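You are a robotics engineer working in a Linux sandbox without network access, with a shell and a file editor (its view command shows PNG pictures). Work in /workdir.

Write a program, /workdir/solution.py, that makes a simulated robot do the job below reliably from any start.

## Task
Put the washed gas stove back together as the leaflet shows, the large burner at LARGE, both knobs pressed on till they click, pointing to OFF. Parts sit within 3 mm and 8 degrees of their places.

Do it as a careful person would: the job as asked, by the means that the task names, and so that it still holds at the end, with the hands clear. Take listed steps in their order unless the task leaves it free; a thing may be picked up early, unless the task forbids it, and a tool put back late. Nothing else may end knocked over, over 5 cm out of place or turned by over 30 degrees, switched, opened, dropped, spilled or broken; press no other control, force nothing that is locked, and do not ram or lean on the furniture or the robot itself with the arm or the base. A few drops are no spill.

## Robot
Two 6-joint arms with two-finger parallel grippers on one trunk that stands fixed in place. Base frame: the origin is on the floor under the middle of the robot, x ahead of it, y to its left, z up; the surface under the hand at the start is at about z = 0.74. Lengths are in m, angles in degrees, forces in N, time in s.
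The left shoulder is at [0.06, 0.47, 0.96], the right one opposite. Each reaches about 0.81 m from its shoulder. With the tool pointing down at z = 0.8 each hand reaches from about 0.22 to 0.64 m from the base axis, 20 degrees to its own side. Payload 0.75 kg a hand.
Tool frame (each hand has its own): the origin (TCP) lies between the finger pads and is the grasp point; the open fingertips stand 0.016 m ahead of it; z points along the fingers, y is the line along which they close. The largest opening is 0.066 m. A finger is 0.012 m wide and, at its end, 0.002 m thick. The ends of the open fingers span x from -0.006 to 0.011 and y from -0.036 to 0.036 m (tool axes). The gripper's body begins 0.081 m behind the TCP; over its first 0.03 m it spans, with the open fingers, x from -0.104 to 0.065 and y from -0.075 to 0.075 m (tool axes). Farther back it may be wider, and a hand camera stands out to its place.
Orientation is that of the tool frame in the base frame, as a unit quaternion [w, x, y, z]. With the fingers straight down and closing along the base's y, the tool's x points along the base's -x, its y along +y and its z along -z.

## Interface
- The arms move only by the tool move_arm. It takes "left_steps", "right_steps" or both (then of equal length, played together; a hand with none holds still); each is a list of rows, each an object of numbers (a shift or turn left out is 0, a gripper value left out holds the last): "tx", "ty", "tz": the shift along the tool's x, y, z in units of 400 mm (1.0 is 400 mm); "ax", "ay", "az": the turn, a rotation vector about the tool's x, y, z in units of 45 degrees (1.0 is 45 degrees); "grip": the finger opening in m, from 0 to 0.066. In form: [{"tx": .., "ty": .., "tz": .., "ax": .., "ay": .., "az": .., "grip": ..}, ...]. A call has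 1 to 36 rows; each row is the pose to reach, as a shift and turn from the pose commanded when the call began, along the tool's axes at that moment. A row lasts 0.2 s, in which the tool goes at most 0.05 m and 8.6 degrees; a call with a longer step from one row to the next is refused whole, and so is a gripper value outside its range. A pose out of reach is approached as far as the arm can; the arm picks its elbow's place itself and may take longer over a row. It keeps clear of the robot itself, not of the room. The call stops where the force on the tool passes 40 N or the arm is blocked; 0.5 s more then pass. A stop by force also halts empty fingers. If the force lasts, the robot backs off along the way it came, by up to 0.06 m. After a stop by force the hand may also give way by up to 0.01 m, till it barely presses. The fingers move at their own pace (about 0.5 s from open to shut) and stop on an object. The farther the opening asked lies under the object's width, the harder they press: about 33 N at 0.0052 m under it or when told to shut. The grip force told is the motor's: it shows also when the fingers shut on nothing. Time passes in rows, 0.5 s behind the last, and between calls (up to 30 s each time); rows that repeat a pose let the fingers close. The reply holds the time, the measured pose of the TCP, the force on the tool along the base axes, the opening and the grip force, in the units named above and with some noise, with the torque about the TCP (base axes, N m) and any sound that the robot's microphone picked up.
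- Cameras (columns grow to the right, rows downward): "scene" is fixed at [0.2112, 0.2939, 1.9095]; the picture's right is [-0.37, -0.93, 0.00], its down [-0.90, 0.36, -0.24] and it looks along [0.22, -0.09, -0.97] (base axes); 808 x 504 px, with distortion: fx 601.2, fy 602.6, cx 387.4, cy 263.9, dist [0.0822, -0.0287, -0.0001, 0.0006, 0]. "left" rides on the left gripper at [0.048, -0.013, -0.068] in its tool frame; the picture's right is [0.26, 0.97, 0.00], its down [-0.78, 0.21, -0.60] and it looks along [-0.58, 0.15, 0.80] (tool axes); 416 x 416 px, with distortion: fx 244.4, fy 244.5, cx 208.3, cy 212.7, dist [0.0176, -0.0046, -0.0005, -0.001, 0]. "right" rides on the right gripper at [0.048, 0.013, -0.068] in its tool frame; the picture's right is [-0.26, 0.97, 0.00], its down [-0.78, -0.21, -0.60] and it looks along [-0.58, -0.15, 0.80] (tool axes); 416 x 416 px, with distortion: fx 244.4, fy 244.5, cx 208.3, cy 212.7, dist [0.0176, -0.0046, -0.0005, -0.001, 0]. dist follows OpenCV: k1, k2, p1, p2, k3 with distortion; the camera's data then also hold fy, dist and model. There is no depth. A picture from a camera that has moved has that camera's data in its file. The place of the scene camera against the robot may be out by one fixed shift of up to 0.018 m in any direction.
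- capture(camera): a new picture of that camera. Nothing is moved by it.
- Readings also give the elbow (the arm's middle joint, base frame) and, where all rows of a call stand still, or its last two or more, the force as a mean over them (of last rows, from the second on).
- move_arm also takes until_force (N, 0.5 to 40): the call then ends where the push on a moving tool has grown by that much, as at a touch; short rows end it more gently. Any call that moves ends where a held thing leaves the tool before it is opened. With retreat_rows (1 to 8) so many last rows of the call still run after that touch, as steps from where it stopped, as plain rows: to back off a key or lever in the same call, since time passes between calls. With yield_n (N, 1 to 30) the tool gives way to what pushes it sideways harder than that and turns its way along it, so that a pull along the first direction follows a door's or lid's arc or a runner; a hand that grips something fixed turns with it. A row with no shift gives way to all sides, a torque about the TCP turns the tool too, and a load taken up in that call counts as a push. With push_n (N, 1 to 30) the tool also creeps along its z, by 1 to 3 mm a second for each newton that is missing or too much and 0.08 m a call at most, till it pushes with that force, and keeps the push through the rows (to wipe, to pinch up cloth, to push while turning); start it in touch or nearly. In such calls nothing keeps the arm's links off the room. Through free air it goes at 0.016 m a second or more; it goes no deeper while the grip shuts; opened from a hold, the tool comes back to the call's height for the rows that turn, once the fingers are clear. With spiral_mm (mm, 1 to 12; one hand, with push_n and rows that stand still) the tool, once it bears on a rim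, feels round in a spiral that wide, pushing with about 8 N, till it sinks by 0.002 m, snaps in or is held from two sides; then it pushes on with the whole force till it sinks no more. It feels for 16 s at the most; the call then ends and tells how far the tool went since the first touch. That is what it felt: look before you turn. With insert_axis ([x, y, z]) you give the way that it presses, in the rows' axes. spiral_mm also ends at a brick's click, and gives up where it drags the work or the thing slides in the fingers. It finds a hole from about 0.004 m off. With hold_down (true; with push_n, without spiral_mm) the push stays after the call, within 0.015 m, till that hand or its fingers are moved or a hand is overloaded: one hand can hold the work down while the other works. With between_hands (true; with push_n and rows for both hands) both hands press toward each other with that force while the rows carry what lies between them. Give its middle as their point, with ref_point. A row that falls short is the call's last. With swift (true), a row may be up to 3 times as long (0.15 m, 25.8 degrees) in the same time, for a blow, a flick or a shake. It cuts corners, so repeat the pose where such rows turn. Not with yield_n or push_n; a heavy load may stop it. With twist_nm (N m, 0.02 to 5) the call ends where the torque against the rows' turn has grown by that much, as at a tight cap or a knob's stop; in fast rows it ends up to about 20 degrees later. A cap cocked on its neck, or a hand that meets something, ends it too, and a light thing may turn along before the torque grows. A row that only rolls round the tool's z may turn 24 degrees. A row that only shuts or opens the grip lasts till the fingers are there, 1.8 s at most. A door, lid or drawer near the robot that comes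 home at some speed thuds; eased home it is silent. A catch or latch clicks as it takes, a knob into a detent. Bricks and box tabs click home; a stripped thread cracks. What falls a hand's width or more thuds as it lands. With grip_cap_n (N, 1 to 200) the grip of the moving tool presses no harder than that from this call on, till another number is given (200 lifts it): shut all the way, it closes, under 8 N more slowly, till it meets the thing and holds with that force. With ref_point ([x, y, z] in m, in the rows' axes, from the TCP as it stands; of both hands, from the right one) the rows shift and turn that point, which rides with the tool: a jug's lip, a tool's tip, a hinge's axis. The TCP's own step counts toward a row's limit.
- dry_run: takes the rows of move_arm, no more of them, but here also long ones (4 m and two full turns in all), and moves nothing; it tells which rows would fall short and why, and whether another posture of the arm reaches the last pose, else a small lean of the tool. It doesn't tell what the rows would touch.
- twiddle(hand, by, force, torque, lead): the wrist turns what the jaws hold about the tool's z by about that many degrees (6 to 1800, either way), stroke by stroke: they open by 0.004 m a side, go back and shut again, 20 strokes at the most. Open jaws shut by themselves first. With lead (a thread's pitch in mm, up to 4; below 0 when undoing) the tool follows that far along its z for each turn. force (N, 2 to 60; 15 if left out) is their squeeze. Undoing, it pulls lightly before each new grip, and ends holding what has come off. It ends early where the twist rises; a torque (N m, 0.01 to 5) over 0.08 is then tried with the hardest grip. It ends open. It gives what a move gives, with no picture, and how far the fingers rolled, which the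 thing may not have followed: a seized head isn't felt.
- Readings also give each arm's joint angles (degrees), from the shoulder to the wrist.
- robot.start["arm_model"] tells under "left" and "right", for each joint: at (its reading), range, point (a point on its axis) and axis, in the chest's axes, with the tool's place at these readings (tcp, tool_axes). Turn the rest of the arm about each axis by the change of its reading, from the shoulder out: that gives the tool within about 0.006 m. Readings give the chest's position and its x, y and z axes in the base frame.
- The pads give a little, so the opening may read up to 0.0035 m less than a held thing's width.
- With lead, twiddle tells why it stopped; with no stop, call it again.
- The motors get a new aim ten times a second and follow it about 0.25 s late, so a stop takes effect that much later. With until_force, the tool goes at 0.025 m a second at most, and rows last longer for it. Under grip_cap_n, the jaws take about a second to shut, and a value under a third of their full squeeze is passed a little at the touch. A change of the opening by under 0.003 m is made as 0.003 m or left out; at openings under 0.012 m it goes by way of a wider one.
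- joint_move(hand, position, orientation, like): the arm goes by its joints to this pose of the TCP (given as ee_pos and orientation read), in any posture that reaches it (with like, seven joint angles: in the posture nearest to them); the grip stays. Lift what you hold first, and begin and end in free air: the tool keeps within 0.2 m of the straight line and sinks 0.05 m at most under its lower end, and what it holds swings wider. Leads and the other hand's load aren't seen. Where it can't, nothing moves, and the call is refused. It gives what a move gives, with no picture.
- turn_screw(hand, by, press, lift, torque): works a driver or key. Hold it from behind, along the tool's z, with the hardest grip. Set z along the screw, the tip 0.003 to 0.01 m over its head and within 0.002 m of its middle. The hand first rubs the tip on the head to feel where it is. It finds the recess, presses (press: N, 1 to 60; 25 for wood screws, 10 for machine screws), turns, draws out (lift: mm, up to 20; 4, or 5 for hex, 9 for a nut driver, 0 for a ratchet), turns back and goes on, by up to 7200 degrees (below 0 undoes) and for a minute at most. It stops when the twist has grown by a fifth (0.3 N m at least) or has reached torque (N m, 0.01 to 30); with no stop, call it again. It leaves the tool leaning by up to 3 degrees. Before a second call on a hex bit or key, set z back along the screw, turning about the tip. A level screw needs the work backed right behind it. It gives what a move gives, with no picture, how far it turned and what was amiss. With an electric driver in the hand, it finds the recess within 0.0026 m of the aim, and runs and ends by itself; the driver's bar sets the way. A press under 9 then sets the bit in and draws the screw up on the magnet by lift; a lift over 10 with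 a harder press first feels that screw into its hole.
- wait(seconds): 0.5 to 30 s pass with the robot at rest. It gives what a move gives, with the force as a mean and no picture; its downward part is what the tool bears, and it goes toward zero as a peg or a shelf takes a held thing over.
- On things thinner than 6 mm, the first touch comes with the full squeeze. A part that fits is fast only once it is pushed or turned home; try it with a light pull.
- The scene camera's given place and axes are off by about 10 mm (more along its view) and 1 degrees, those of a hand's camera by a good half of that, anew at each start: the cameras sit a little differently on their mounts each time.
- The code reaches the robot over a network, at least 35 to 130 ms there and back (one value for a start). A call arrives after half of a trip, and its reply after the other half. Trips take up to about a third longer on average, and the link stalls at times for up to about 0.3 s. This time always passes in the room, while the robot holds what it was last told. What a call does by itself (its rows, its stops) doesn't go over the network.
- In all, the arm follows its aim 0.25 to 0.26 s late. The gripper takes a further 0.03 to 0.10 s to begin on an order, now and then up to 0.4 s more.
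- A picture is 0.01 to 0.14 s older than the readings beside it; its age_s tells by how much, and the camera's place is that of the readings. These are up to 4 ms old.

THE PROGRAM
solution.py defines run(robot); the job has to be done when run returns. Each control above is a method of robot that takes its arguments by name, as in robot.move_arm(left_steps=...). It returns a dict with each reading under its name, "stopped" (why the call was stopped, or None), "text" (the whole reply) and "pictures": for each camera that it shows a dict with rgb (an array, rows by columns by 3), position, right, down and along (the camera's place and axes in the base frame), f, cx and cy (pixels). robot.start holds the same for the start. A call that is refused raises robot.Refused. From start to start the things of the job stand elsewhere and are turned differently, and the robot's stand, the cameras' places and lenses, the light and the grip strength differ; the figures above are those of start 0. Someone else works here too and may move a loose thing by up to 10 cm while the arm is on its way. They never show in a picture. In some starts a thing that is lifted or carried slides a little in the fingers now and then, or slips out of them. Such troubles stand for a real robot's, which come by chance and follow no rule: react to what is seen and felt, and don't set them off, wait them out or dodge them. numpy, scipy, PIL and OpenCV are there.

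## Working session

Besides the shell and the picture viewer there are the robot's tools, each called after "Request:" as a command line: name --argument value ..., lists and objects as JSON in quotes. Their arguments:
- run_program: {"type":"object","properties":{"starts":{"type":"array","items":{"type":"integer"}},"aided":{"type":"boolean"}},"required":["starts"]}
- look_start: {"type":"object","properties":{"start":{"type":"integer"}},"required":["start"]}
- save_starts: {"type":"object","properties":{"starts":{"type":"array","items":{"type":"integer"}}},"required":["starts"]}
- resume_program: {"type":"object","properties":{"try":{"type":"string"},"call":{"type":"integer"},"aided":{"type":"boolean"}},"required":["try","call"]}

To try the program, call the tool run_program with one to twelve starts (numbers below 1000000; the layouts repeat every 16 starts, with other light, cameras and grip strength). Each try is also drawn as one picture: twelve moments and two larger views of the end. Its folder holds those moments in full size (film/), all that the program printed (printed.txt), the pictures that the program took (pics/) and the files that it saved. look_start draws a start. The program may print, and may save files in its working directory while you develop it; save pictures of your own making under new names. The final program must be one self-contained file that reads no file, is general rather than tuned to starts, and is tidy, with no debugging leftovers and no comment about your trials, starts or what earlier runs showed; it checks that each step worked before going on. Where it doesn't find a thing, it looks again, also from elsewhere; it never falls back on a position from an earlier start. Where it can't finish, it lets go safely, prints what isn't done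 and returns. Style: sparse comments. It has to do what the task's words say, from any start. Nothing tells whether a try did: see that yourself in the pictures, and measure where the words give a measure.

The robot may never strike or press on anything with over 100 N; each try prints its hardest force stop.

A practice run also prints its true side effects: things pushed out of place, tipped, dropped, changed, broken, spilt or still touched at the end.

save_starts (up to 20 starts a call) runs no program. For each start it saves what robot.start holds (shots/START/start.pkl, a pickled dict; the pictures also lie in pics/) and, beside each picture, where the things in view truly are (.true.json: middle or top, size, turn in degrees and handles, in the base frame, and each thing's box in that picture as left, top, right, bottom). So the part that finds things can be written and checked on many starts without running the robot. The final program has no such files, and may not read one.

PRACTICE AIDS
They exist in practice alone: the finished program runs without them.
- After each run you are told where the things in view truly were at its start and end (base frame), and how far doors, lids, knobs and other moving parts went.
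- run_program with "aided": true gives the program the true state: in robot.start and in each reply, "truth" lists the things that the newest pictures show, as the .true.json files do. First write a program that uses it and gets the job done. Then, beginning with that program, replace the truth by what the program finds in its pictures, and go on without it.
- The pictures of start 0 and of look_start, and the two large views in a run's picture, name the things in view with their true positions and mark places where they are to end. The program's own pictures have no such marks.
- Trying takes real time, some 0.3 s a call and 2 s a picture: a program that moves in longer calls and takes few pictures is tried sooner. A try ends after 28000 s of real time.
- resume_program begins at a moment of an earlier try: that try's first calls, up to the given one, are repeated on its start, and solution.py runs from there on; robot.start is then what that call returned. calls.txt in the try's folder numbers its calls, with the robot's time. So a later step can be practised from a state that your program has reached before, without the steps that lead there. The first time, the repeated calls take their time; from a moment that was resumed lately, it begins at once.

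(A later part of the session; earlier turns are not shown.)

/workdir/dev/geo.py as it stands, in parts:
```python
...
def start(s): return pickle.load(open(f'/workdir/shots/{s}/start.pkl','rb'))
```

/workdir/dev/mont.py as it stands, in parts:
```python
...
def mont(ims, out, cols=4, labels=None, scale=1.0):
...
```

View /workdir/tmp/a.png

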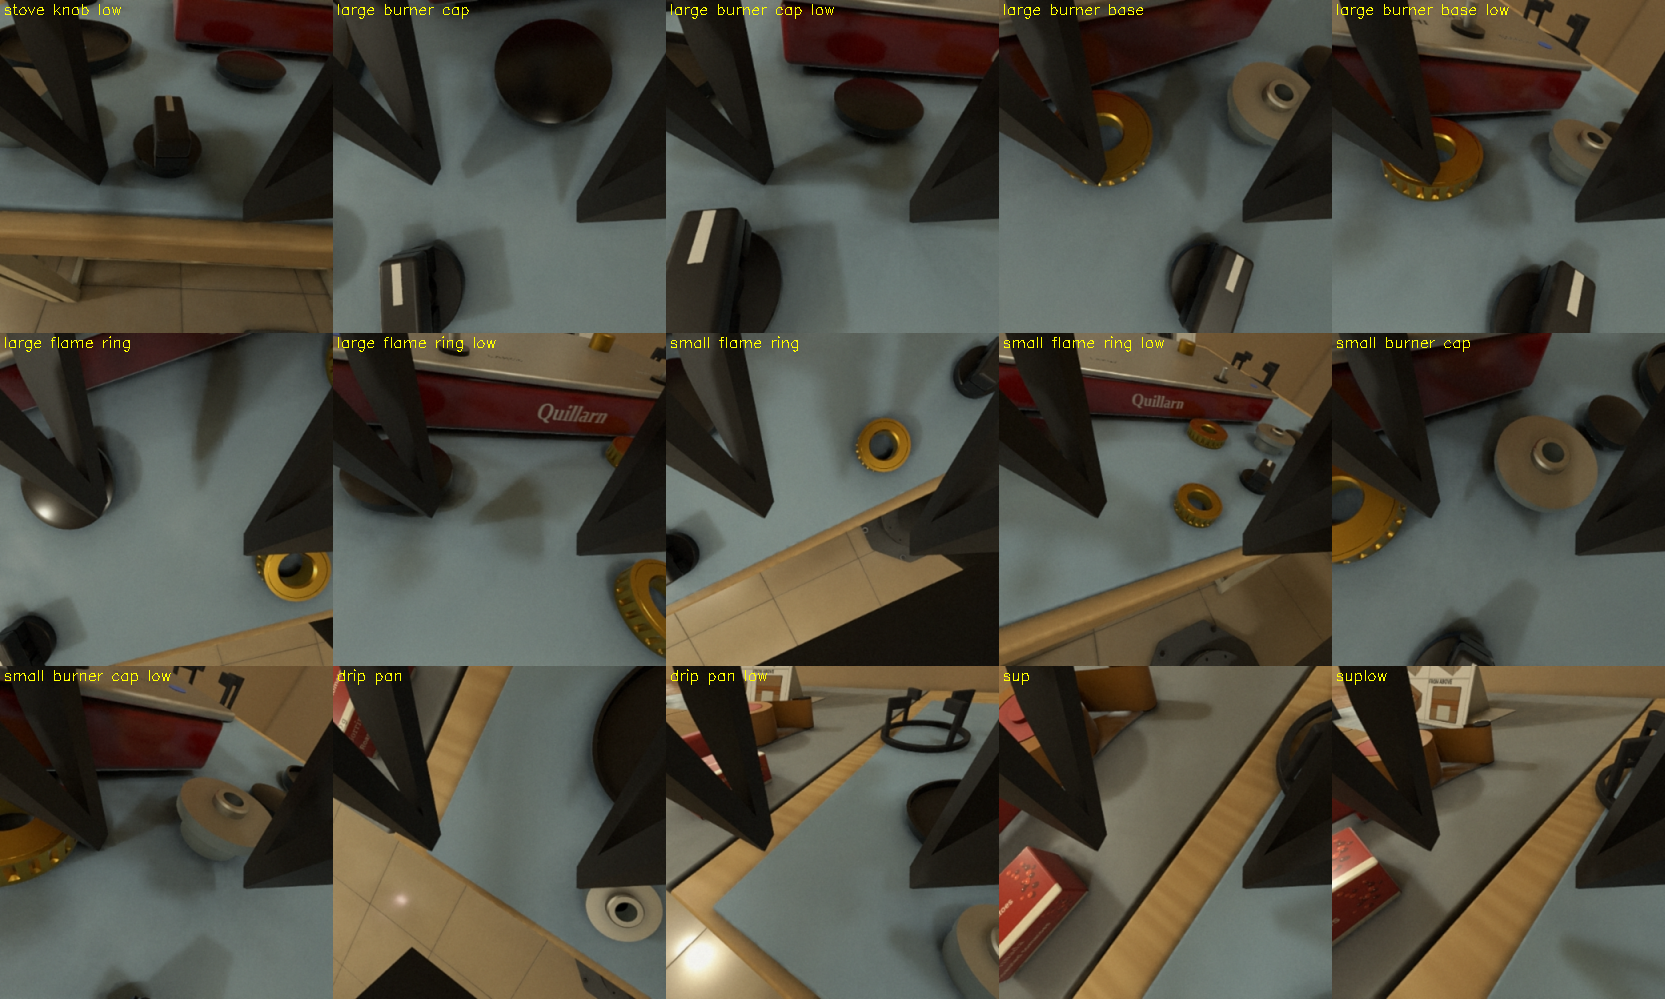

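```bash
cd /workdir; cat > dev/base1.py <<'EOF'
import pickle, time
import numpy as np
from scipy.spatial.transform import Rotation as Rot

DOWN = np.diag([-1.0, 1.0, -1.0])
LOG = []
def rz(d):
    c, s = np.cos(np.radians(d)), np.sin(np.radians(d)); return np.array([[c, -s, 0], [s, c, 0], [0, 0, 1]])
def ry(d):
    c, s = np.cos(np.radians(d)), np.sin(np.radians(d)); return np.array([[c, 0, s], [0, 1, 0], [-s, 0, c]])
def rx(d):
    c, s = np.cos(np.radians(d)), np.sin(np.radians(d)); return np.array([[1, 0, 0], [0, c, -s], [0, s, c]])
def qmat(q): return Rot.from_quat([q[1], q[2], q[3], q[0]]).as_matrix()
def rv(R): return Rot.from_matrix(R).as_rotvec(degrees=True)
SH = {'left': np.array([0.06, 0.47, 0.96]), 'right': np.array([0.06, -0.47, 0.96])}
L1, L2, L3, BEND = np.hypot(0.3, 0.05955), 0.3, 0.2, np.degrees(np.arctan2(0.05955, 0.3))
M = ry(-90) @ DOWN
def fk(side, q):
    R = rz(q[0]); p = SH[side] + R @ ry(q[1] + BEND) @ [0, 0, L1]
    R = R @ ry(q[1] + q[2] - 90); p = p + R[:, 0] * L2
    R = R @ rx(q[3]) @ ry(q[4]) @ rx(q[5])
    return p + R[:, 0] * L3, R @ M
def ik(side, p, R):
    w = np.asarray(p) - L3 * R[:, 2] - SH[side]; d = np.linalg.norm(w)
    if d > L1 + L2: return None
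    q0 = np.degrees(np.arctan2(w[1], w[0]))
    bend = np.degrees(np.arccos((d * d - L1 * L1 - L2 * L2) / (2 * L1 * L2)))
    q1 = np.degrees(np.arctan2(np.hypot(w[0], w[1]), w[2]) - np.arccos((d * d + L1 * L1 - L2 * L2) / (2 * L1 * d))) - BEND
    q2 = bend + BEND
    W = (rz(q0) @ ry(q1 + q2 - 90)).T @ R @ M.T
    q4 = np.degrees(np.arccos(np.clip(W[0, 0], -1, 1)))
    q3 = np.degrees(np.arctan2(W[1, 0], -W[2, 0])); q5 = np.degrees(np.arctan2(W[0, 1], W[0, 2]))
    return np.array([q0, q1, q2, q3, q4, q5])
def joints(side, r):
    q = np.array(r[side + '_joint angles'], float)[[0, 1, 3, 4, 5, 6]]
    return q * ([-1, 1, 1, -1, 1, -1] if side == 'left' else 1)
def ori(az, tilt): return rz(az) @ ry(-tilt) @ DOWN
def azi(side, p): return np.degrees(np.arctan2(p[1] - SH[side][1], p[0] - SH[side][0]))

class Arm:
    def __init__(s, robot, side):
        s.robot, s.side = robot, side
        s.last = robot.start
        s.p, s.R = s.meas()
    def meas(s):
        return np.array(s.last[s.side + '_ee_pos']), qmat(s.last[s.side + '_orientation'])
    def row(s, p, R, grip=None):
        t, w = s.R.T @ (p - s.p) / 0.4, rv(s.R.T @ R) / 45
        r = dict(zip(('tx', 'ty', 'tz', 'ax', 'ay', 'az'), map(float, [*t, *w])))
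        if grip is not None: r['grip'] = grip
        return r
    def send(s, poses, tag='', grip=None, **kw):
        s.last = s.robot.move_arm(**{s.side + '_steps': [s.row(p, R, grip) for p, R in poses]}, **kw)
        s.p, s.R = poses[-1]
        mp, mR = s.meas()
        extra = [l for l in s.last['text'].split('\n') if not l.startswith(('left_', 'right_', 'chest', 'clock', 'left joints', 'right joints', 'stops so'))]
        qc = ik(s.side, s.p, s.R)
        print(tag, s.side[0], s.last['clock'], s.p.round(4), 'err', ((mp - s.p) * 1000).round(1), 'dq', None if qc is None else (joints(s.side, s.last) - qc).round(2), 'F', s.last[s.side + '_contact_force'], s.last[s.side + '_gripper_width'], extra or '')
        LOG.append((tag, s.side, s.p.copy(), s.R.copy(), s.last))
        if s.last['stopped'] or 'out of reach' in s.last['text']: s.p, s.R = mp, mR
        return s.last
    def go(s, p, R=None, tag='', step=0.03, turn=6.0, grip=None, hold=0, **kw):
        R = s.R if R is None else R; p = np.array(p, float)
        a = rv(s.R.T @ R)
        n = int(max(1, np.ceil(np.linalg.norm(p - s.p) / step), np.ceil(np.linalg.norm(a) / turn)))
        return s.send([(s.p + (p - s.p) * k / n, s.R @ Rot.from_rotvec(a * k / n, degrees=True).as_matrix()) for k in list(range(1, n + 1)) + [n] * hold], tag, grip, **kw)
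    def goq(s, q, tag='', hold=0, rate=5.0):
        q0 = ik(s.side, s.p, s.R)
        n = int(max(1, np.ceil(np.abs(q - q0).max() / rate)))
        while True:
            P = [fk(s.side, q0 + (q - q0) * k / n) for k in range(n + 1)]
            if all(np.linalg.norm(a[0] - b[0]) < 0.045 and np.linalg.norm(rv(a[1].T @ b[1])) < 8 for a, b in zip(P, P[1:])): break
            n += 1
        P = P[1:] + [P[-1]] * hold
        while P:
            r = s.send(P[:36], tag); P = P[36:]
        return r
    def cap(s, tag, cam=None):
        r = s.robot.capture(camera=cam or s.side)
        LOG.append((tag, cam or s.side, s.p.copy(), s.R.copy(), dict(s.last, **r)))
        return r
    def sync(s, p, R):
        q = Rot.from_matrix(R).as_quat()
        s.last = s.robot.joint_move(hand=s.side, position=[float(v) for v in p], orientation=[float(q[3]), *map(float, q[:3])])
        s.p, s.R = np.array(p, float), R
        print('sync', (s.meas()[0] - p).round(4), s.last['clock'])
def dump():
    pickle.dump(LOG, open('log.pkl', 'wb'))
EOF
python3 -c "
import sys; sys.path.insert(0,'dev')
from base1 import *
L=pickle.load(open('runs/004_start11/log.pkl','rb'))
for t,s,p,R,r in L[0:24]:
    if 'clock' in r:
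        q=joints(s,r); pp,RR=fk(s,q); print(((pp-r[s+'_ee_pos'])*1e3).round(1), rv(RR.T@qmat(r[s+'_orientation'])).round(2), (ik(s,np.array(r[s+'_ee_pos']),qmat(r[s+'_orientation']))-q).round(2))
"
cat dev/base1.py - > solution.py <<'EOF'

def run(robot):
    A = {s: Arm(robot, s) for s in ('left', 'right')}
    S = [np.array(t['centre']) for t in robot.start['truth'] if 'gas stove' in t['name']][0]
    rng = np.random.default_rng(0)
    park = {'left': [0.30, 0.5, 1.0], 'right': [0.30, -0.5, 1.0]}
    try:
        for s in A: A[s].sync(park[s], DOWN)
        for s in A:
            a = A[s]
            n = 0
            while n < (26 if s == 'left' else 16):
                tgt = S + [rng.uniform(-0.09, 0.0), rng.uniform(-0.1, 0.1), 0.02]
                R = ori(azi(s, tgt) + rng.uniform(-50, 50), rng.uniform(-15, 40)) @ rz(rng.uniform(-40, 40))
                p = tgt - R @ np.array([-0.58, 0.15 if s == 'left' else -0.15, 0.80]) * rng.uniform(0.1, 0.28)
                q = ik(s, p, R)
                if q is None or p[2] < 0.89 or not (30 < q[2] < 135 and q[1] < 62 and 20 < q[4] < 115 and abs(q[3]) < 70): continue
                n += 1
                a.go(a.p + [0, 0, max(0, 0.93 - a.p[2])]) if a.p[2] < 0.92 and ik(s, a.p + [0, 0, 0.05], a.R) is not None else None
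                a.goq(q, 'cal', hold=3); a.cap('cal')
            if s == 'left':
                p0 = S + [0.0, -0.05, 0.12]; q0 = ik(s, p0, ori(azi(s, p0), 35))
                a.goq(q0, 'far', hold=3)
                for j in range(6):
                    for d in [2, 1.7, 1.4, 1.1, 0.8, 0.5, 0.2, -0.1, -0.4, -0.7, -1, -0.5, 0]:
                        q = q0.copy(); q[j] += d
                        a.goq(q, f'step{j} {d}', hold=1)
                for k in range(5):
                    a.last = robot.wait(seconds=2); print(a.last['left_ee_pos'])
            a.goq(ik(s, park[s], DOWN), 'park')
        a.cap('scene', 'scene')
    finally:
        dump()
EOF
```

```text
[-0.2 -0.2 -0.2] [ 0.01 -0.13  0.06] [ 0.06 -0.03 -0.01 -0.07 -0.07  0.14]
[ 0.4  0.1 -0.5] [ 0.05 -0.07 -0.07] [-0.01 -0.87  1.66 -0.04 -0.87 -0.07]
[ 0.3 -0.4  0.2] [ 0.03  0.1  -0.09] [ 0.05 -0.01  0.04 -0.09  0.06  0.01]
[ 0.2  0.2 -0.4] [ 0.02 -0.08 -0.06] [-0.02 -0.16  0.27  0.02 -0.18 -0.11]
[-0.1  0.2 -0.1] [ 0.08 -0.02 -0.02] [ 0.01  0.   -0.02 -0.1  -0.01  0.05]
[ 0.1 -0.7 -0.4] [-0.08  0.02 -0.15] [ 0.05 -0.08  0.04  0.16  0.07 -0.26]
[-0.  -0.   0.1] [-0.02 -0.01 -0.03] [-0.    0.01  0.    0.02 -0.02 -0.04]
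[-0.4 -0.5 -0.2] [-0.1  -0.03 -0.07] [ 0.03 -0.01 -0.05  0.13  0.03 -0.11]
[-0.1  0.3 -0.6] [ 0.05 -0.13 -0.06] [-0.01 -0.08  0.03 -0.31 -0.08  0.24]
[-0.1 -0.4 -0.4] [ 0.03 -0.11 -0.04] [ 0.1  -0.11  0.08 -0.26 -0.09  0.29]
[ 0.1  0.4 -0.6] [ 0.01 -0.08  0.05] [-0.03 -0.06 -0.01 -0.01 -0.01  0.02]
[ 0.2  0.  -0.1] [ 0.07 -0.02 -0.03] [ 0.01 -0.05  0.08 -0.07 -0.05 -0.  ]
[-0.6 -0.2 -0.4] [ 0.04 -0.09 -0.11] [ 0.06 -0.03 -0.09 -0.02  0.04 -0.04]
[ 0.5 -0.2 -0.2] [ 0.02  0.03 -0.05] [ 1.3000e-01 -2.0000e-01  6.0000e-02  1.8036e+02  2.0240e+01 -1.8029e+02]
```

Request:
run_program --starts '[4]' --aided true

```text
start 4: the program crashed; ended at 135 s after 64 calls; force stops 0; side effects: none; picture: runs/006_start4/film.png
truly, at the start (base frame, m): table-top gas stove middle [0.601, 0.018, 0.782], turned -89.0 degrees; drip pan middle [0.395, 0.371, 0.752], turned 29.0 degrees; large burner base middle [0.322, -0.026, 0.761], turned 112.0 degrees; large flame ring middle [0.327, 0.06, 0.752], turned -16.0 degrees; large burner cap middle [0.32, 0.212, 0.754], turned 12.0 degrees; pan support middle [0.655, 0.371, 0.776], turned 48.0 degrees; drip pan middle [0.382, -0.321, 0.752], turned -114.0 degrees; small burner base middle [0.425, 0.017, 0.761], turned -89.0 degrees; small flame ring middle [0.436, -0.084, 0.752], turned -59.0 degrees; small burner cap middle [0.621, -0.25, 0.754], turned 95.0 degrees; pan support middle [0.687, -0.371, 0.776], turned -98.0 degrees; stove knob middle [0.421, 0.154, 0.758], turned 32.0 degrees; stove knob middle [0.357, -0.1, 0.758], turned -69.0 degrees; blue work board middle [0.626, 0.018, 0.743], turned -89.0 degrees
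truly, at the end (base frame, m): table-top gas stove middle [0.601, 0.018, 0.782], turned -89.0 degrees; drip pan middle [0.395, 0.371, 0.752], turned 29.0 degrees; large burner base middle [0.322, -0.026, 0.761], turned 112.0 degrees; large flame ring middle [0.327, 0.06, 0.752], turned -16.0 degrees; large burner cap middle [0.32, 0.212, 0.754], turned 12.0 degrees; pan support middle [0.655, 0.371, 0.776], turned 48.0 degrees; drip pan middle [0.382, -0.321, 0.752], turned -114.0 degrees; small burner base middle [0.425, 0.017, 0.761], turned -89.0 degrees; small flame ring middle [0.436, -0.084, 0.752], turned -59.0 degrees; small burner cap middle [0.621, -0.25, 0.754], turned 95.0 degrees; pan support middle [0.687, -0.371, 0.776], turned -98.0 degrees; stove knob middle [0.421, 0.154, 0.758], turned 32.0 degrees; stove knob middle [0.357, -0.1, 0.758], turned -69.0 degrees; blue work board middle [0.626, 0.018, 0.743], turned -89.0 degrees
truly, parts that move: brown carton right bottom flap turns from 90 (shut) to 0 (open) degrees: -0 at the start, -0 to -0 on the way, -0 at the end
2  1.65  1.42  0.3  -0.39  0.09] F [0.7, -0.1, -2.1] 0.066 
cal l 75.9 [0.3983 0.0159 0.9674] err [ -1.2   3.9 -11.2] dq [ 0.17  0.36  1.34 -0.29 -0.22  0.44] F [-2.9, 3.3, -1.1] 0.066 
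cal l 81.5 [0.4074 0.2607 0.9167] err [ -2.9   0.2 -10.9] dq [-0.14  1.49  0.09  0.31  0.13 -0.13] F [2.8, -1.0, -0.9] 0.066 
 l 82.5 [0.4074 0.2607 0.93  ] err [ -6.    1.8 -15.3] dq [-0.04  1.54  0.97 -0.07 -0.07  0.65] F [0.1, -0.6, -0.6] 0.066 
cal l 87.5 [0.3782 0.1533 0.9411] err [-2.6  4.8 -8.7] dq [ 0.17  0.35  1.15 -0.01 -0.31  0.16] F [-1.2, 1.6, -0.9] 0.066 
cal l 90.9 [0.4889 0.1008 0.9104] err [ -3.4   1.2 -10.4] dq [-0.14  0.7   0.59  0.08  0.07 -0.2 ] F [-3.3, 2.5, -0.1] 0.066 
 l 91.8 [0.4889 0.1008 0.93  ] err [ -3.6   1.7 -13.8] dq [-0.14  0.79  1.18  0.09 -0.3  -0.3 ] F [-1.5, 1.6, -1.0] 0.066 
cal l 97.3 [0.5371 0.3249 0.9393] err [ -3.6   1.1 -17.2] dq [-0.12  1.51  0.73  0.28 -0.39 -0.23] F [2.6, -0.2, -0.4] 0.066 
cal l 105.3 [ 0.4    -0.0462  0.9277] err [ -1.9   2.4 -12.7] dq [ 0.08  0.66  0.9  -0.4  -0.13  0.53] F [-1.2, 0.4, 0.2] 0.066 
cal l 106.5 [ 0.4    -0.0462  0.9277] err [ -1.7   2.4 -12.7] dq [ 0.08  0.66  0.9  -0.4  -0.13  0.43] F [-2.0, 3.2, 0.3] 0.066 
cal l 114.2 [0.5508 0.2476 0.9234] err [ -3.    0.3 -20.9] dq [-0.28  2.01  0.34  0.71 -0.31 -0.59] F [3.9, -1.3, -0.2] 0.066 
cal l 119.3 [0.4321 0.1063 0.9559] err [  0.3   2.8 -19.2] dq [ 0.22  1.96  0.29  0.   -0.11  0.27] F [1.7, -1.8, 0.0] 0.066 
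cal l 123.2 [0.397  0.0529 0.8929] err [ 0.6  1.9 -5.5] dq [ 0.29  0.66 -0.22 -0.7   0.28  0.73] F [-0.2, -0.3, 1.3] 0.066 
 l 124.2 [0.397  0.0529 0.93  ] err [ -2.1   5.5 -23.1] dq [ 0.19  1.94  0.86 -0.16 -0.04 -0.23] F [0.6, 0.4, -1.1] 0.066 
cal l 130.2 [0.4973 0.2187 0.9527] err [ -5.2   1.3 -19.9] dq [-0.16  1.72  1.    0.06  0.07 -0.31] F [-0.5, -0.3, -1.4] 0.066 
cal l 134.9 [0.3556 0.0762 0.9042] err [ -0.4   3.6 -14. ] dq [ 0.23  1.53  0.23 -0.11 -0.05  0.34] F [1.1, -2.5, 0.2] 0.066 
Traceback (most recent call last):
  File "solution.py", line 111, in run
    a.goq(q0, 'far', hold=3)
    ~~~~~^^^^^^^^^^^^^^^^^^^
  File "solution.py", line 69, in goq
    n = int(max(1, np.ceil(np.abs(q - q0).max() / rate)))
                                  ~~^~~~
TypeError: unsupported operand type(s) for -: 'NoneType' and 'float'
```

```bash
cd /workdir; cat > dev/vis1.py <<'EOF'
import cv2, numpy as np
from scipy.spatial.transform import Rotation as Rot
from scipy.optimize import least_squares

def rvm(v): return cv2.Rodrigues(np.asarray(v, float))[0]
def pose(R=None, p=(0, 0, 0)):
    T = np.eye(4)
    if R is not None: T[:3, :3] = R
    T[:3, 3] = p
    return T
def inv(T): return pose(T[:3, :3].T, -T[:3, :3].T @ T[:3, 3])
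def tf(T, X): return np.asarray(X, float) @ T[:3, :3].T + T[:3, 3]
def nudge(x): return pose(rvm(x[3:6]), x[:3])

class Pic:
    def __init__(s, d):
        s.rgb = d['rgb']; s.h, s.w = s.rgb.shape[:2]
        U, _, V = np.linalg.svd(np.stack([d['right'], d['down'], d['along']], 1))
        s.T = pose(U @ V, d['position'])
        s.K = np.array([[d['f'], 0, d['cx']], [0, d.get('fy', d['f']), d['cy']], [0, 0, 1.0]])
        s.dist = np.array(d.get('dist', np.zeros(5)), float)
        f = cv2.GaussianBlur(s.rgb.astype(np.float32), (0, 0), 0.7)
        lum = f.mean(2)
        s.feat = np.dstack([lum / 100, 2.0 * (f[..., 0] - f[..., 2]) / (lum * 3 + 40), 3.0 * (f[..., 0] - f[..., 1]) / (lum * 3 + 40)]).astype(np.float32)
    def px(s, X):
        z = np.maximum(X[..., 2], 1e-3); x, y = np.clip(X[..., 0] / z, -1.3, 1.3), np.clip(X[..., 1] / z, -1.3, 1.3)
        k1, k2, p1, p2, k3 = s.dist; r2 = x * x + y * y
        g = 1 + r2 * (k1 + r2 * (k2 + r2 * k3))
        return np.stack([s.K[0, 0] * (x * g + 2 * p1 * x * y + p2 * (r2 + 2 * x * x)) + s.K[0, 2], s.K[1, 1] * (y * g + p1 * (r2 + 2 * y * y) + 2 * p2 * x * y) + s.K[1, 2]], -1)
    def rays(s, uv):
        n = cv2.undistortPoints(np.asarray(uv, float).reshape(-1, 1, 2), s.K, s.dist).reshape(-1, 2)
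        return np.c_[n, np.ones(len(n))]
    def at(s, uv):
        return cv2.remap(s.feat, uv.astype(np.float32), None, cv2.INTER_LINEAR, borderMode=cv2.BORDER_REPLICATE)

class Tube:
    def __init__(s, mat, r, z0, z1, ri=0.0, c=(0, 0)):
        s.mat, s.r, s.z0, s.z1, s.ri, s.c = mat, r, z0, z1, ri, np.array([*c, 0.0])
    def hit(s, o, d):
        o = o - s.c; a = d[:, 0] ** 2 + d[:, 1] ** 2 + 1e-12; b = (o[0] * d[:, 0] + o[1] * d[:, 1]) / a; c = (o[0] ** 2 + o[1] ** 2) / a
        dz = np.where(np.abs(d[:, 2]) < 1e-9, 1e-9, d[:, 2]); ta, tb = (s.z0 - o[2]) / dz, (s.z1 - o[2]) / dz
        q = b * b - c + s.r ** 2 / a; sq = np.sqrt(np.maximum(q, 0))
        t0, t1 = np.maximum(np.minimum(ta, tb), -b - sq), np.minimum(np.maximum(ta, tb), -b + sq)
        if s.ri:
            si = np.sqrt(np.maximum(b * b - c + s.ri ** 2 / a, 0))
            t0 = np.where(np.abs(t0 + b) < si, -b + si, t0)
        return np.where((q > 0) & (t0 < t1) & (t0 > 0), t0, np.inf)
    def edges(s, o, n=72):
        a = np.arange(n) * 2 * np.pi / n; u = np.c_[np.cos(a), np.sin(a), 0 * a]; t = np.c_[-np.sin(a), np.cos(a), 0 * a]
        zs = (s.z0, s.z1) if s.z1 - s.z0 > 3e-4 else (s.z1,)
        P = [u * r + [0, 0, z] for r in (s.r, s.ri) if r for z in zs]; T = [t] * len(P)
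        o = o - s.c; h = np.hypot(o[0], o[1])
        if h > s.r * 1.05 and len(zs) > 1:
            m = max(2, int((s.z1 - s.z0) / (2 * np.pi * s.r / n))); z = s.z0 + (np.arange(m) + 0.5) / m * (s.z1 - s.z0)
            for b in np.arctan2(o[1], o[0]) + np.array([-1, 1]) * np.arccos(s.r / h):
                P.append(np.c_[np.full(m, s.r * np.cos(b)), np.full(m, s.r * np.sin(b)), z]); T.append(np.tile([0, 0, 1.0], (m, 1)))
        return np.vstack(P) + s.c, np.vstack(T)

class Box:
    def __init__(s, mat, lo, hi, yaw=0.0, n=12):
        s.mat, s.lo, s.hi, s.R, s.n = mat, np.array(lo, float), np.array(hi, float), rvm([0, 0, np.radians(yaw)]), n
    def hit(s, o, d):
        o, d = o @ s.R, d @ s.R; d = np.where(np.abs(d) < 1e-9, 1e-9, d)
        a, b = (s.lo - o) / d, (s.hi - o) / d
        t0, t1 = np.minimum(a, b).max(1), np.maximum(a, b).min(1)
        return np.where((t0 < t1) & (t0 > 0), t0, np.inf)
    def edges(s, o):
        P, T = [], []; size = s.hi - s.lo
        for k in range(3):
            m = int(round(s.n * size[k] / size.max()))
            for i in range(4 if m else 0):
                f = np.zeros((m, 3)); f[:, k] = (np.arange(m) + 0.5) / m; f[:, (k + 1) % 3] = i % 2; f[:, (k + 2) % 3] = i // 2
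                P.append(s.lo + f * size); T.append(np.tile(np.eye(3)[k], (m, 1)))
        return np.vstack(P) @ s.R.T, np.vstack(T) @ s.R.T

NAMES = ['any', 'black', 'brass', 'steel', 'alu', 'board', 'dot', 'red', 'white']
LOOK = np.array([[1.15, 0.15, 0.1], [0.3, 0.12, 0.1], [0.9, 0.85, 0.4], [1.2, 0.28, 0.2], [1.15, 0.2, 0.12], [1.15, -0.08, -0.1], [0.85, -0.65, -0.35], [0.4, 0.6, 0.9], [1.6, 0.15, 0.1]])

def cast(scene, d):
    t, m = np.full(len(d), np.inf), np.zeros(len(d), int)
    for body, T in scene:
        Ti = inv(T); o, dd = Ti[:3, 3], d @ Ti[:3, :3].T
        for s in body:
            h = s.hit(o, dd); k = h < t
            t[k], m[k] = h[k], NAMES.index(s.mat)
    return t, m

def outline(pic, scene, i, mask=None):
    body, T = scene[i]; o = inv(T)[:3, 3]
    E = [s.edges(o) for s in body]
    P, D = np.vstack([e[0] for e in E]), np.vstack([e[1] for e in E])
    sid = np.concatenate([np.full(len(e[0]), k) for k, e in enumerate(E)]); idx = np.arange(len(P))
    X = tf(T, P); uv = pic.px(X); tg = pic.px(tf(T, P + D * 1e-4)) - uv
    n = np.c_[-tg[:, 1], tg[:, 0]] / (np.linalg.norm(tg, axis=1)[:, None] + 1e-12)
    k = (X[:, 2] > 0.02) & (uv > 4).all(1) & (uv < [pic.w - 5, pic.h - 5]).all(1)
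    if mask is not None: k[k] = mask[uv[k, 1].round().astype(int), uv[k, 0].round().astype(int)] == 0
    P, X, uv, n, idx = P[k], X[k], uv[k], n[k], idx[k]
    if not len(P): return P, uv, n, np.zeros((0, 3)), idx
    t, _ = cast(scene, X / X[:, 2:])
    _, ma = cast(scene, pic.rays(uv + 0.25 * n)); _, mb = cast(scene, pic.rays(uv - 0.25 * n))
    jump = LOOK[ma] - LOOK[mb]
    k = (t > X[:, 2] - 6e-4) & (np.linalg.norm(jump, axis=1) > 0.25)
    return P[k], uv[k], n[k], jump[k], idx[k]

def seek(pic, uv, n, jump, reach):
    s = np.arange(-reach - 1, reach + 1.01, 0.5)
    tg = np.c_[n[:, 1], -n[:, 0]]
    prof = sum(pic.at(uv[:, None] + s[None, :, None] * n[:, None] + a * tg[:, None]) for a in (-1, 0, 1)) / 3
    size = np.linalg.norm(jump, axis=1)
    g = np.einsum('nsc,nc->ns', prof[:, 2:] - prof[:, :-2], jump / size[:, None]); s = s[1:-1]
    peak = (g[:, 1:-1] >= g[:, 2:]) & (g[:, 1:-1] > g[:, :-2])
    j = np.argmax(g[:, 1:-1] * peak * np.exp(-0.7 * (s[1:-1] / reach) ** 2), 1) + 1; r = np.arange(len(j))
    a, b, c = g[r, j - 1], g[r, j], g[r, j + 1]
    off = s[j] + 0.25 * np.clip((a - c) / np.minimum(a - 2 * b + c, -1e-6), -1, 1)
    return off, np.clip(b * peak[r, j - 1] / (0.15 * size) - 0.25, 0, 1)

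def fit(pics, build, x0, sigma, reaches=(10, 6, 4, 2.5, 2), masks=None, active=None, noise=0.5):
    x0, sigma = np.array(x0, float), np.array(sigma, float); x = x0.copy()
    for reach in reaches:
        obs = []
        for v, (pic, scene) in enumerate(zip(pics, build(x))):
            for i in (range(len(scene)) if active is None else active):
                P, uv, n, jump, idx = outline(pic, scene, i, masks[v] if masks else None)
                if len(P):
                    off, w = seek(pic, uv, n, jump, reach); obs.append((v, i, P, uv + off[:, None] * n, n, w, idx))
        if not obs: return x, dict(n=0, good=0, rms=9, obs=obs)
        def res(x):
            S = build(x)
            return np.concatenate([((pics[v].px(tf(S[v][i][1], P)) - e) * n).sum(1) for v, i, P, e, n, w, _ in obs])
        w0 = np.concatenate([o[5] for o in obs])
        r = res(x); J = np.stack([(res(x + np.eye(len(x))[k] * sigma[k] * 1e-3) - r) / 1e-3 for k in range(len(x))], 1)
        dx = np.zeros(len(x))
        for scale in np.geomspace(reach, max(0.5, reach / 5), 6):
            w = w0 / (1 + ((r + J @ dx) / scale) ** 2) ** 2 / (noise * 3) ** 2
            H = J.T @ (J * w[:, None]) + np.eye(len(x))
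            dx = -np.linalg.solve(H, J.T @ (w * r) + (x - x0) / sigma)
        x = x + dx * sigma; r = r + J @ dx
    good = (np.abs(r) < 1) * w0
    return x, dict(n=len(r), good=good.mean(), rms=np.sqrt((good * r * r).sum() / (good.sum() + 1e-9)), obs=obs, sd=np.sqrt(np.diag(np.linalg.inv(H))) * sigma, r=r, w=w0)

def draw(pic, scene, mask=None, z=2, crop=None):
    im = cv2.resize(pic.rgb, None, fx=z, fy=z, interpolation=cv2.INTER_CUBIC)
    for i in range(len(scene)):
        for u in outline(pic, scene, i, mask)[1]:
            cv2.circle(im, tuple(int(round(a * 4)) for a in (u + 0.5) * z - 0.5), 3, (0, 255, 0), -1, cv2.LINE_AA, 2)
    if crop is not None: im = im[crop[1] * z:crop[3] * z, crop[0] * z:crop[2] * z]
    return im[::-1, ::-1] if pic.w == pic.h else im

def fingers_rough(pic, side):
    m = np.zeros((416, 416), np.uint8)
    for poly in ([(0, 0), (100, 0), (150, 215), (132, 250), (0, 190)], [(416, 70), (290, 235), (290, 295), (416, 295)]):
        q = 415 - np.array(poly)
        if side == 'right': q[:, 0] = 416 - q[:, 0]
        cv2.fillPoly(m, [q.astype(np.int32)], 1)
    return m
EOF
cat > tmp/cal.py <<'EOF'
import sys,pickle; sys.path.insert(0,'dev')
from vis1 import *; from mont import mont
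import base1 as B
def stove(g):
    hx,hy,xj,rj,hj,xs,rc,hc,yd,rd1,rd2,xd,rs,hs=g
    b=[Box('steel',(-hx,-hy,-0.002),(hx,hy,0),n=60),Box('red',(-hx+.003,-hy+.003,-0.045),(hx-.003,hy-.003,-0.002),n=0.6)]
    for y in (0.1,-0.1):
        b+=[Tube('brass',rj,0,hj,c=(xj,y)),Tube('black',rc,0,hc,c=(xs,y)),Tube('steel',rs,hc,hs,c=(xs,y))]
    return b+[Tube('dot',rd1,0,1e-4,c=(xd,yd)),Tube('dot',rd2,0,1e-4,c=(xd,-yd))]
G=np.array([.115,.2,.025,.014,.018,-.087,.0105,.003,.168,.008,.006,-.087,.004,.016])
board=[Box('board',(-.3,-.44,-.06),(.33,.44,-.054),n=0.6)]
def coarse(pic,scene,mask):
    P,uv,n,jump,_=outline(pic,scene,0,mask)
    X=tf(scene[0][1],P); f=cv2.GaussianBlur(pic.feat,(0,0),2.0)
    gx,gy=cv2.Sobel(f,-1,1,0),cv2.Sobel(f,-1,0,1); gx[mask>0]=0; gy[mask>0]=0
    best=(-1,)
    for c in np.radians(np.arange(-6,6.1,2)):
        u=pic.px(X@rvm([0,0,c]).T); S=np.stack(np.meshgrid(np.arange(-44,45,2),np.arange(-44,45,2)),-1).reshape(-1,1,2)
        m=(u[None]+S).astype(np.float32)
        g=cv2.remap(gx,m,None,1)*n[None,:,:1]+cv2.remap(gy,m,None,1)*n[None,:,1:]
        sc=np.clip((g*jump/(jump**2).sum(1)[:,None]).sum(2),0,0.8).sum(1); k=sc.argmax()
        if sc[k]>best[0]: best=(sc[k],c,S[k,0])
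    _,c,s=best
    return pose(rvm([-s[1]/270,s[0]/270,0])@rvm([0,0,c]))
def load(run,tags=('cal',)):
    L=pickle.load(open(f'runs/{run}/log.pkl','rb')); out=[]
    st=[t for l in L for t in l[4].get('truth',[]) if 'gas stove' in t['name']][0]
    R=B.rz(st['yaw']+90); TS=pose(R,np.array(st['centre'])*[1,1,0]+[0,0,.8]+R@[-0.007,0,0])
    for t,s,p,Rc,r in L:
        if t in tags and s in r['pictures']:
            pic=Pic(r['pictures'][s]); m=fingers_rough(pic,s); T=inv(pic.T)@TS
            sc=lambda T:[(stove(G),T),(board,T)]
            T=coarse(pic,sc(T),m)@T
            x,info=fit([pic],lambda x:[sc(nudge(x)@T)],np.zeros(6),[.02]*3+[.1]*3,(14,10,6,4,3,2),[m],[0])
            out.append(dict(pic=pic,mask=m,T=nudge(x)@T,side=s,r=r,info=info,cmd=(p,Rc)))
    return TS,out
if __name__=='__main__':
    TS,V=load('006_start4')
    pickle.dump((TS,V),open('tmp/cal4.pkl','wb'))
    for v in V:
        E=(TS@inv(v['T']))@inv(v['pic'].T); C=TS@inv(v['T'])
        print(v['info']['n'],round(v['info']['good'],2),round(v['info']['rms'],2),((C[:3,3]-v['pic'].T[:3,3])*1e3).round(1),B.rv(E[:3,:3]).round(1),B.joints('left',v['r']))
    mont([draw(v['pic'],[(stove(G),v['T']),(board,v['T'])],v['mask'],1) for v in V[:8]],'tmp/a.png',4)
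EOF
python3 tmp/cal.py
```

```text
379 0.55 0.31 [ 4.9  0.2 -3.2] [-0.8  2.   1.3] [-46.9  44.8  49.5   3.7  84.5 -47.4]
587 0.56 0.4 [ 0.1  2.6 -0.4] [-1.7  2.3  1. ] [-41.5  44.8  56.6  -0.7  82.6  -0.2]
718 0.59 0.38 [-2.4  2.1 -0.7] [-1.7  2.   1.5] [-36.2  34.4  67.8 -13.7  69.9  38.7]
863 0.7 0.47 [-1.6  3.7 -5.3] [-2.1  2.1  0.6] [-36.5  32.8  50.8   2.4 108.   26. ]
808 0.48 0.46 [-2.1 -0.4 -6.2] [-1.7  1.8  1.3] [-38.2   7.   95.6   0.3  71.1   7.7]
392 0.62 0.4 [ 7.2 -0.2  4.9] [-1.   3.8  1.3] [-54.   39.6  51.6   7.7  80.9 -36.8]
380 0.52 0.4 [ 4.7 -8.8 12. ] [0.2 3.9 4.6] [ -67.2   26.1   96.7   41.5   41.9 -106.9]
706 0.55 0.43 [-11.8   0.   -4.1] [-3.5 -0.7  1.3] [ -0.4  46.9  54.1 -32.5  77.4 126.9]
746 0.5 0.47 [-3.1  0.4 -5.9] [-2.3  1.2  1. ] [-27.2  10.   98.   -8.4  61.4  30. ]
785 0.62 0.36 [-4.8  4.6 -8.6] [-2.6  2.   1.2] [-30.8  40.4  51.1  -3.8  83.3  55.6]
719 0.48 0.41 [-2.9 -4.6 -5.4] [-3.1  0.1  1.9] [ -8.4  17.8 105.1 -35.4  56.   87.3]
557 0.6 0.31 [-3.3  0.8 -1. ] [-1.9  1.8  1.8] [-32.5  20.6  91.1 -20.1  59.3  47.2]
463 0.68 0.43 [ 6.6  0.7 -0.4] [-1.   2.4  0.7] [-50.6  43.6  35.8   1.4 100.7 -60.6]
347 0.57 0.29 [ 3.7  0.3 -2.1] [-1.   2.   2.1] [-49.4  21.9  90.5   6.   54.  -45.7]
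503 0.58 0.51 [ 6.   1.9 -5.8] [-2.9  2.3  0.9] [-35.1  29.2  85.  -24.2  54.7  33. ]
526 0.65 0.39 [ 3.5 -0.2 -1.7] [-0.6  2.5  1.1] [-55.1  39.6  50.3   5.3  82.9 -31.9]
620 0.59 0.47 [  4.2  -6.3 -11.1] [-3.2  1.1  1.6] [-19.9   6.9 117.4 -34.3  44.6  75.4]
517 0.62 0.41 [-0.6  1.  -3.2] [-1.   2.1  1.6] [-48.   15.2  95.3   8.4  62.2 -18.8]
590 0.66 0.4 [2.6 1.9 0.1] [-1.7  2.8  1. ] [-41.4  47.1  46.8   1.6  85.2 -10.3]
788 0.56 0.41 [-8.2 -2.1 -8. ] [-3.2  0.1  1.6] [ -8.7  24.5  85.3 -23.5  63.2  98.4]
508 0.49 0.31 [ 8.6 -1.5 -2.8] [0.3 2.6 1.7] [-62.9  52.7  36.3  19.9  80.3 -76.1]
736 0.55 0.46 [ -8.1  -2.9 -10.3] [-3.5  0.8  1.7] [-16.5  35.   71.5 -23.5  68.3  81.5]
496 0.62 0.35 [1.8 1.7 1. ] [-1.7  2.4  1.1] [-41.5  26.2  77.7  -7.6  64.3 -10.1]
400 0.56 0.28 [ 7.3  0.5 -2.2] [-0.3  1.9  2.6] [-55.2  27.6  87.7  16.5  44.7 -72.2]
858 0.54 0.41 [-4.8  0.8 -7.7] [-2.4  1.4  1.6] [-28.7  25.5  79.   -3.6  68.2  45.3]
547 0.56 0.35 [ 1.6  2.1 -5.8] [-0.1  1.8  2.4] [-61.6  25.8  90.1  26.1  57.7 -38.5]
```

View /workdir/tmp/a.png

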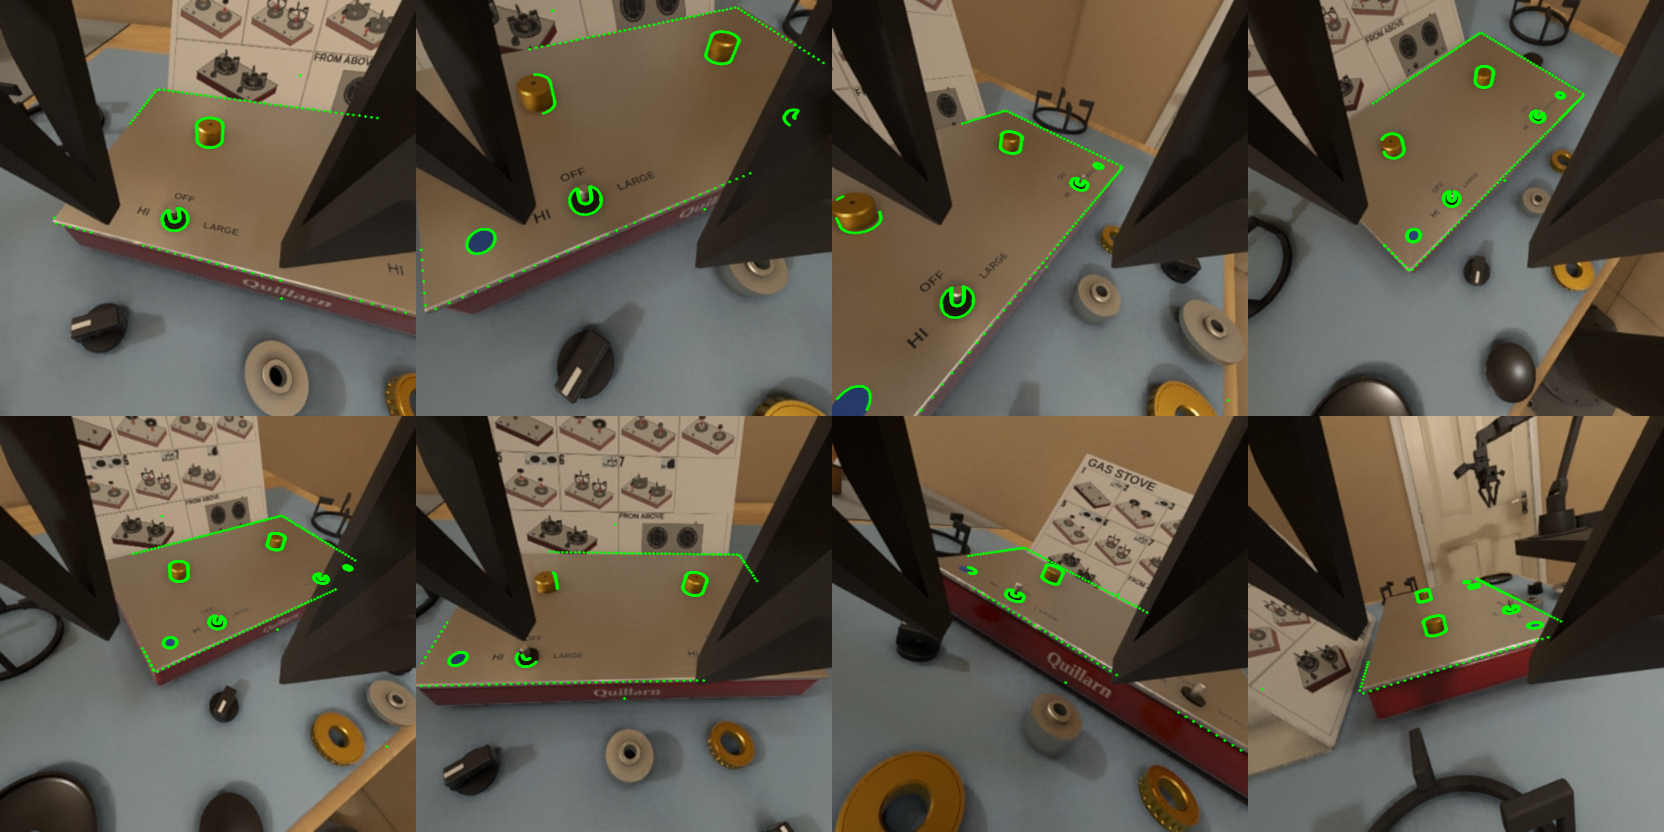

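```bash
cd /workdir; python3 - <<'EOF'
s=open('dev/vis1.py').read()
s=s.replace("""P = [u * r + [0, 0, z] for r in (s.r, s.ri) if r for z in zs]; T = [t] * len(P)""","""P = [u * r + [0, 0, z] for r in (s.r, s.ri) if r for z in zs]; T = [t * r * 2 * np.pi / n for r in (s.r, s.ri) if r for z in zs]""")
s=s.replace("T.append(np.tile([0, 0, 1.0], (m, 1)))","T.append(np.tile([0, 0, (s.z1 - s.z0) / m], (m, 1)))")
s=s.replace("T.append(np.tile(np.eye(3)[k], (m, 1)))","T.append(np.tile(np.eye(3)[k] * size[k] / m, (m, 1)))")
s=s.replace("tg = pic.px(tf(T, P + D * 1e-4)) - uv","tg = (pic.px(tf(T, P + D * 0.01)) - uv) * 100; span = np.minimum(np.linalg.norm(tg, axis=1) / 2.5, 1)")
s=s.replace("P, X, uv, n, idx = P[k], X[k], uv[k], n[k], idx[k]","P, X, uv, n, idx = P[k], X[k], uv[k], n[k], np.c_[idx, span][k]")
s=s.replace("obs.append((v, i, P, uv + off[:, None] * n, n, w, idx))","obs.append((v, i, P, uv + off[:, None] * n, n, w * idx[:, 1], idx))")
s=s.replace("good=good.mean()","good=good.sum() / sum(o[6][:, 1].sum() for o in obs)")
s+='''
def fitgeo(pics, masks, scenes, g0, gs, Ts, tsig=(.02,.02,.02,.1,.1,.1), reaches=(4,3,2,2), active=(0,), noise=0.5):
    """scenes(g, T) -> scene; geometry g shared, pose T free per view"""
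    g0=np.array(g0,float); g=g0.copy(); gs=np.array(gs,float); Ts=[T.copy() for T in Ts]; ng=len(g); ts=np.array(tsig)
    for reach in reaches:
        rows=[]
        for v,pic in enumerate(pics):
            sc=scenes(g,Ts[v],v); obs=[]
            for i in active:
                P,uv,n,jump,idx=outline(pic,sc,i,masks[v])
                if not len(P): continue
                off,w=seek(pic,uv,n,jump,reach); obs.append((i,idx[:,0].astype(int),uv+off[:,None]*n,n,w*idx[:,1]))
            if not obs: continue
            def res(g,T):
                sc=scenes(g,T,v); out=[]
                for i,idx,e,n,w in obs:
                    o=inv(sc[i][1])[:3,3]; P=np.vstack([s.edges(o)[0] for s in sc[i][0]])[idx]
                    out.append(((pic.px(tf(sc[i][1],P))-e)*n).sum(1))
                return np.concatenate(out)
            r=res(g,Ts[v]); J=np.zeros((len(r),ng+6*len(pics)))
            for k in range(ng):
                if gs[k]: J[:,k]=(res(g+np.eye(ng)[k]*gs[k]*1e-5,Ts[v])-r)/1e-5
            for k in range(6): J[:,ng+6*v+k]=(res(g,Ts[v]@nudge(np.eye(6)[k]*ts[k]*1e-5))-r)/1e-5
            rows.append((r,J,np.concatenate([o[4] for o in obs])))
        r,J,w0=[np.concatenate([x[k] for x in rows]) for k in range(3)]
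        dx=np.zeros(J.shape[1]); pr=np.r_[(g-g0)/np.where(gs>0,gs,1),np.zeros(6*len(pics))]
        for scale in np.geomspace(reach,0.6,5):
            w=w0/(1+((r+J@dx)/scale)**2)**2/(noise*3)**2
            H=J.T@(J*w[:,None])+np.eye(len(dx)); dx=-np.linalg.solve(H,J.T@(w*r)+pr)
        g=g+dx[:ng]*gs; Ts=[T@nudge(dx[ng+6*v:ng+6*v+6]*ts) for v,T in enumerate(Ts)]
        r=r+J@dx; good=(np.abs(r)<1)*w0
    print('good',round(good.sum()/w0.sum(),3),'rms',round(np.sqrt((good*r*r).sum()/good.sum()),3))
    return g,Ts,np.sqrt(np.diag(np.linalg.inv(H)))[:ng]*gs
'''
open('dev/vis1.py','w').write(s)
EOF
cat > tmp/cal2.py <<'EOF'
import sys; sys.path.insert(0,'tmp')
from cal import *
TS,V=pickle.load(open('tmp/cal4.pkl','rb'))
gs=np.full(len(G),.002)
g,Ts,sd=fitgeo([v['pic'] for v in V],[v['mask'] for v in V],lambda g,T,v:[(stove(g),T),(board,T)],G,gs,[v['T'] for v in V],reaches=(5,4,3,2,2))
print(dict(zip('hx,hy,xj,rj,hj,xs,rc,hc,yd,rd1,rd2,xd,rs,hs'.split(','),(g*1e3).round(2).tolist()))); print((sd*1e3).round(2))
for v,T in zip(V,Ts): v['T']=T
pickle.dump((TS,V),open('tmp/cal4b.pkl','wb')); np.save('tmp/g.npy',g)
L=pickle.load(open('runs/004_start11/log.pkl','rb'))
I={t:r['pictures']['left']['rgb'][::-1,::-1] for t,s,p,R,r in L if 'left' in r['pictures']}
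def c(t,x,y,h=52): return cv2.resize(I[t][y-h:y+h,x-h:x+h],(416,416),interpolation=cv2.INTER_CUBIC)
def gam(i): return (255*(i/255.)**0.55).astype(np.uint8)
mont([c('jetlow',222,215),c('spin',226,215,26),c('spin0',228,215,34),c('spinlow',228,228,34),c('small burner base low',205,243),c('small burner base',202,205),gam(c('stove knob',210,172,60)),gam(c('above',200,230,80)),gam(c('stove knob low',210,170,60)),gam(c('large burner cap low',265,135,64)),c('large burner base low',320,190),gam(c('large burner cap low',80,330,80))],'tmp/a.png',4)
EOF
python3 tmp/cal2.py
```

```text
good 0.917 rms 0.352
{'hx': 115.66, 'hy': 201.6, 'xj': 28.77, 'rj': 13.41, 'hj': 16.31, 'xs': -86.23, 'rc': 10.53, 'hc': 3.39, 'yd': 167.43, 'rd1': 7.86, 'rd2': 5.49, 'xd': -85.94, 'rs': 3.73, 'hs': 15.16}
[0.36 0.3  0.29 0.12 0.26 0.35 0.1  0.32 0.23 0.08 0.52 0.37 0.16 1.05]
```

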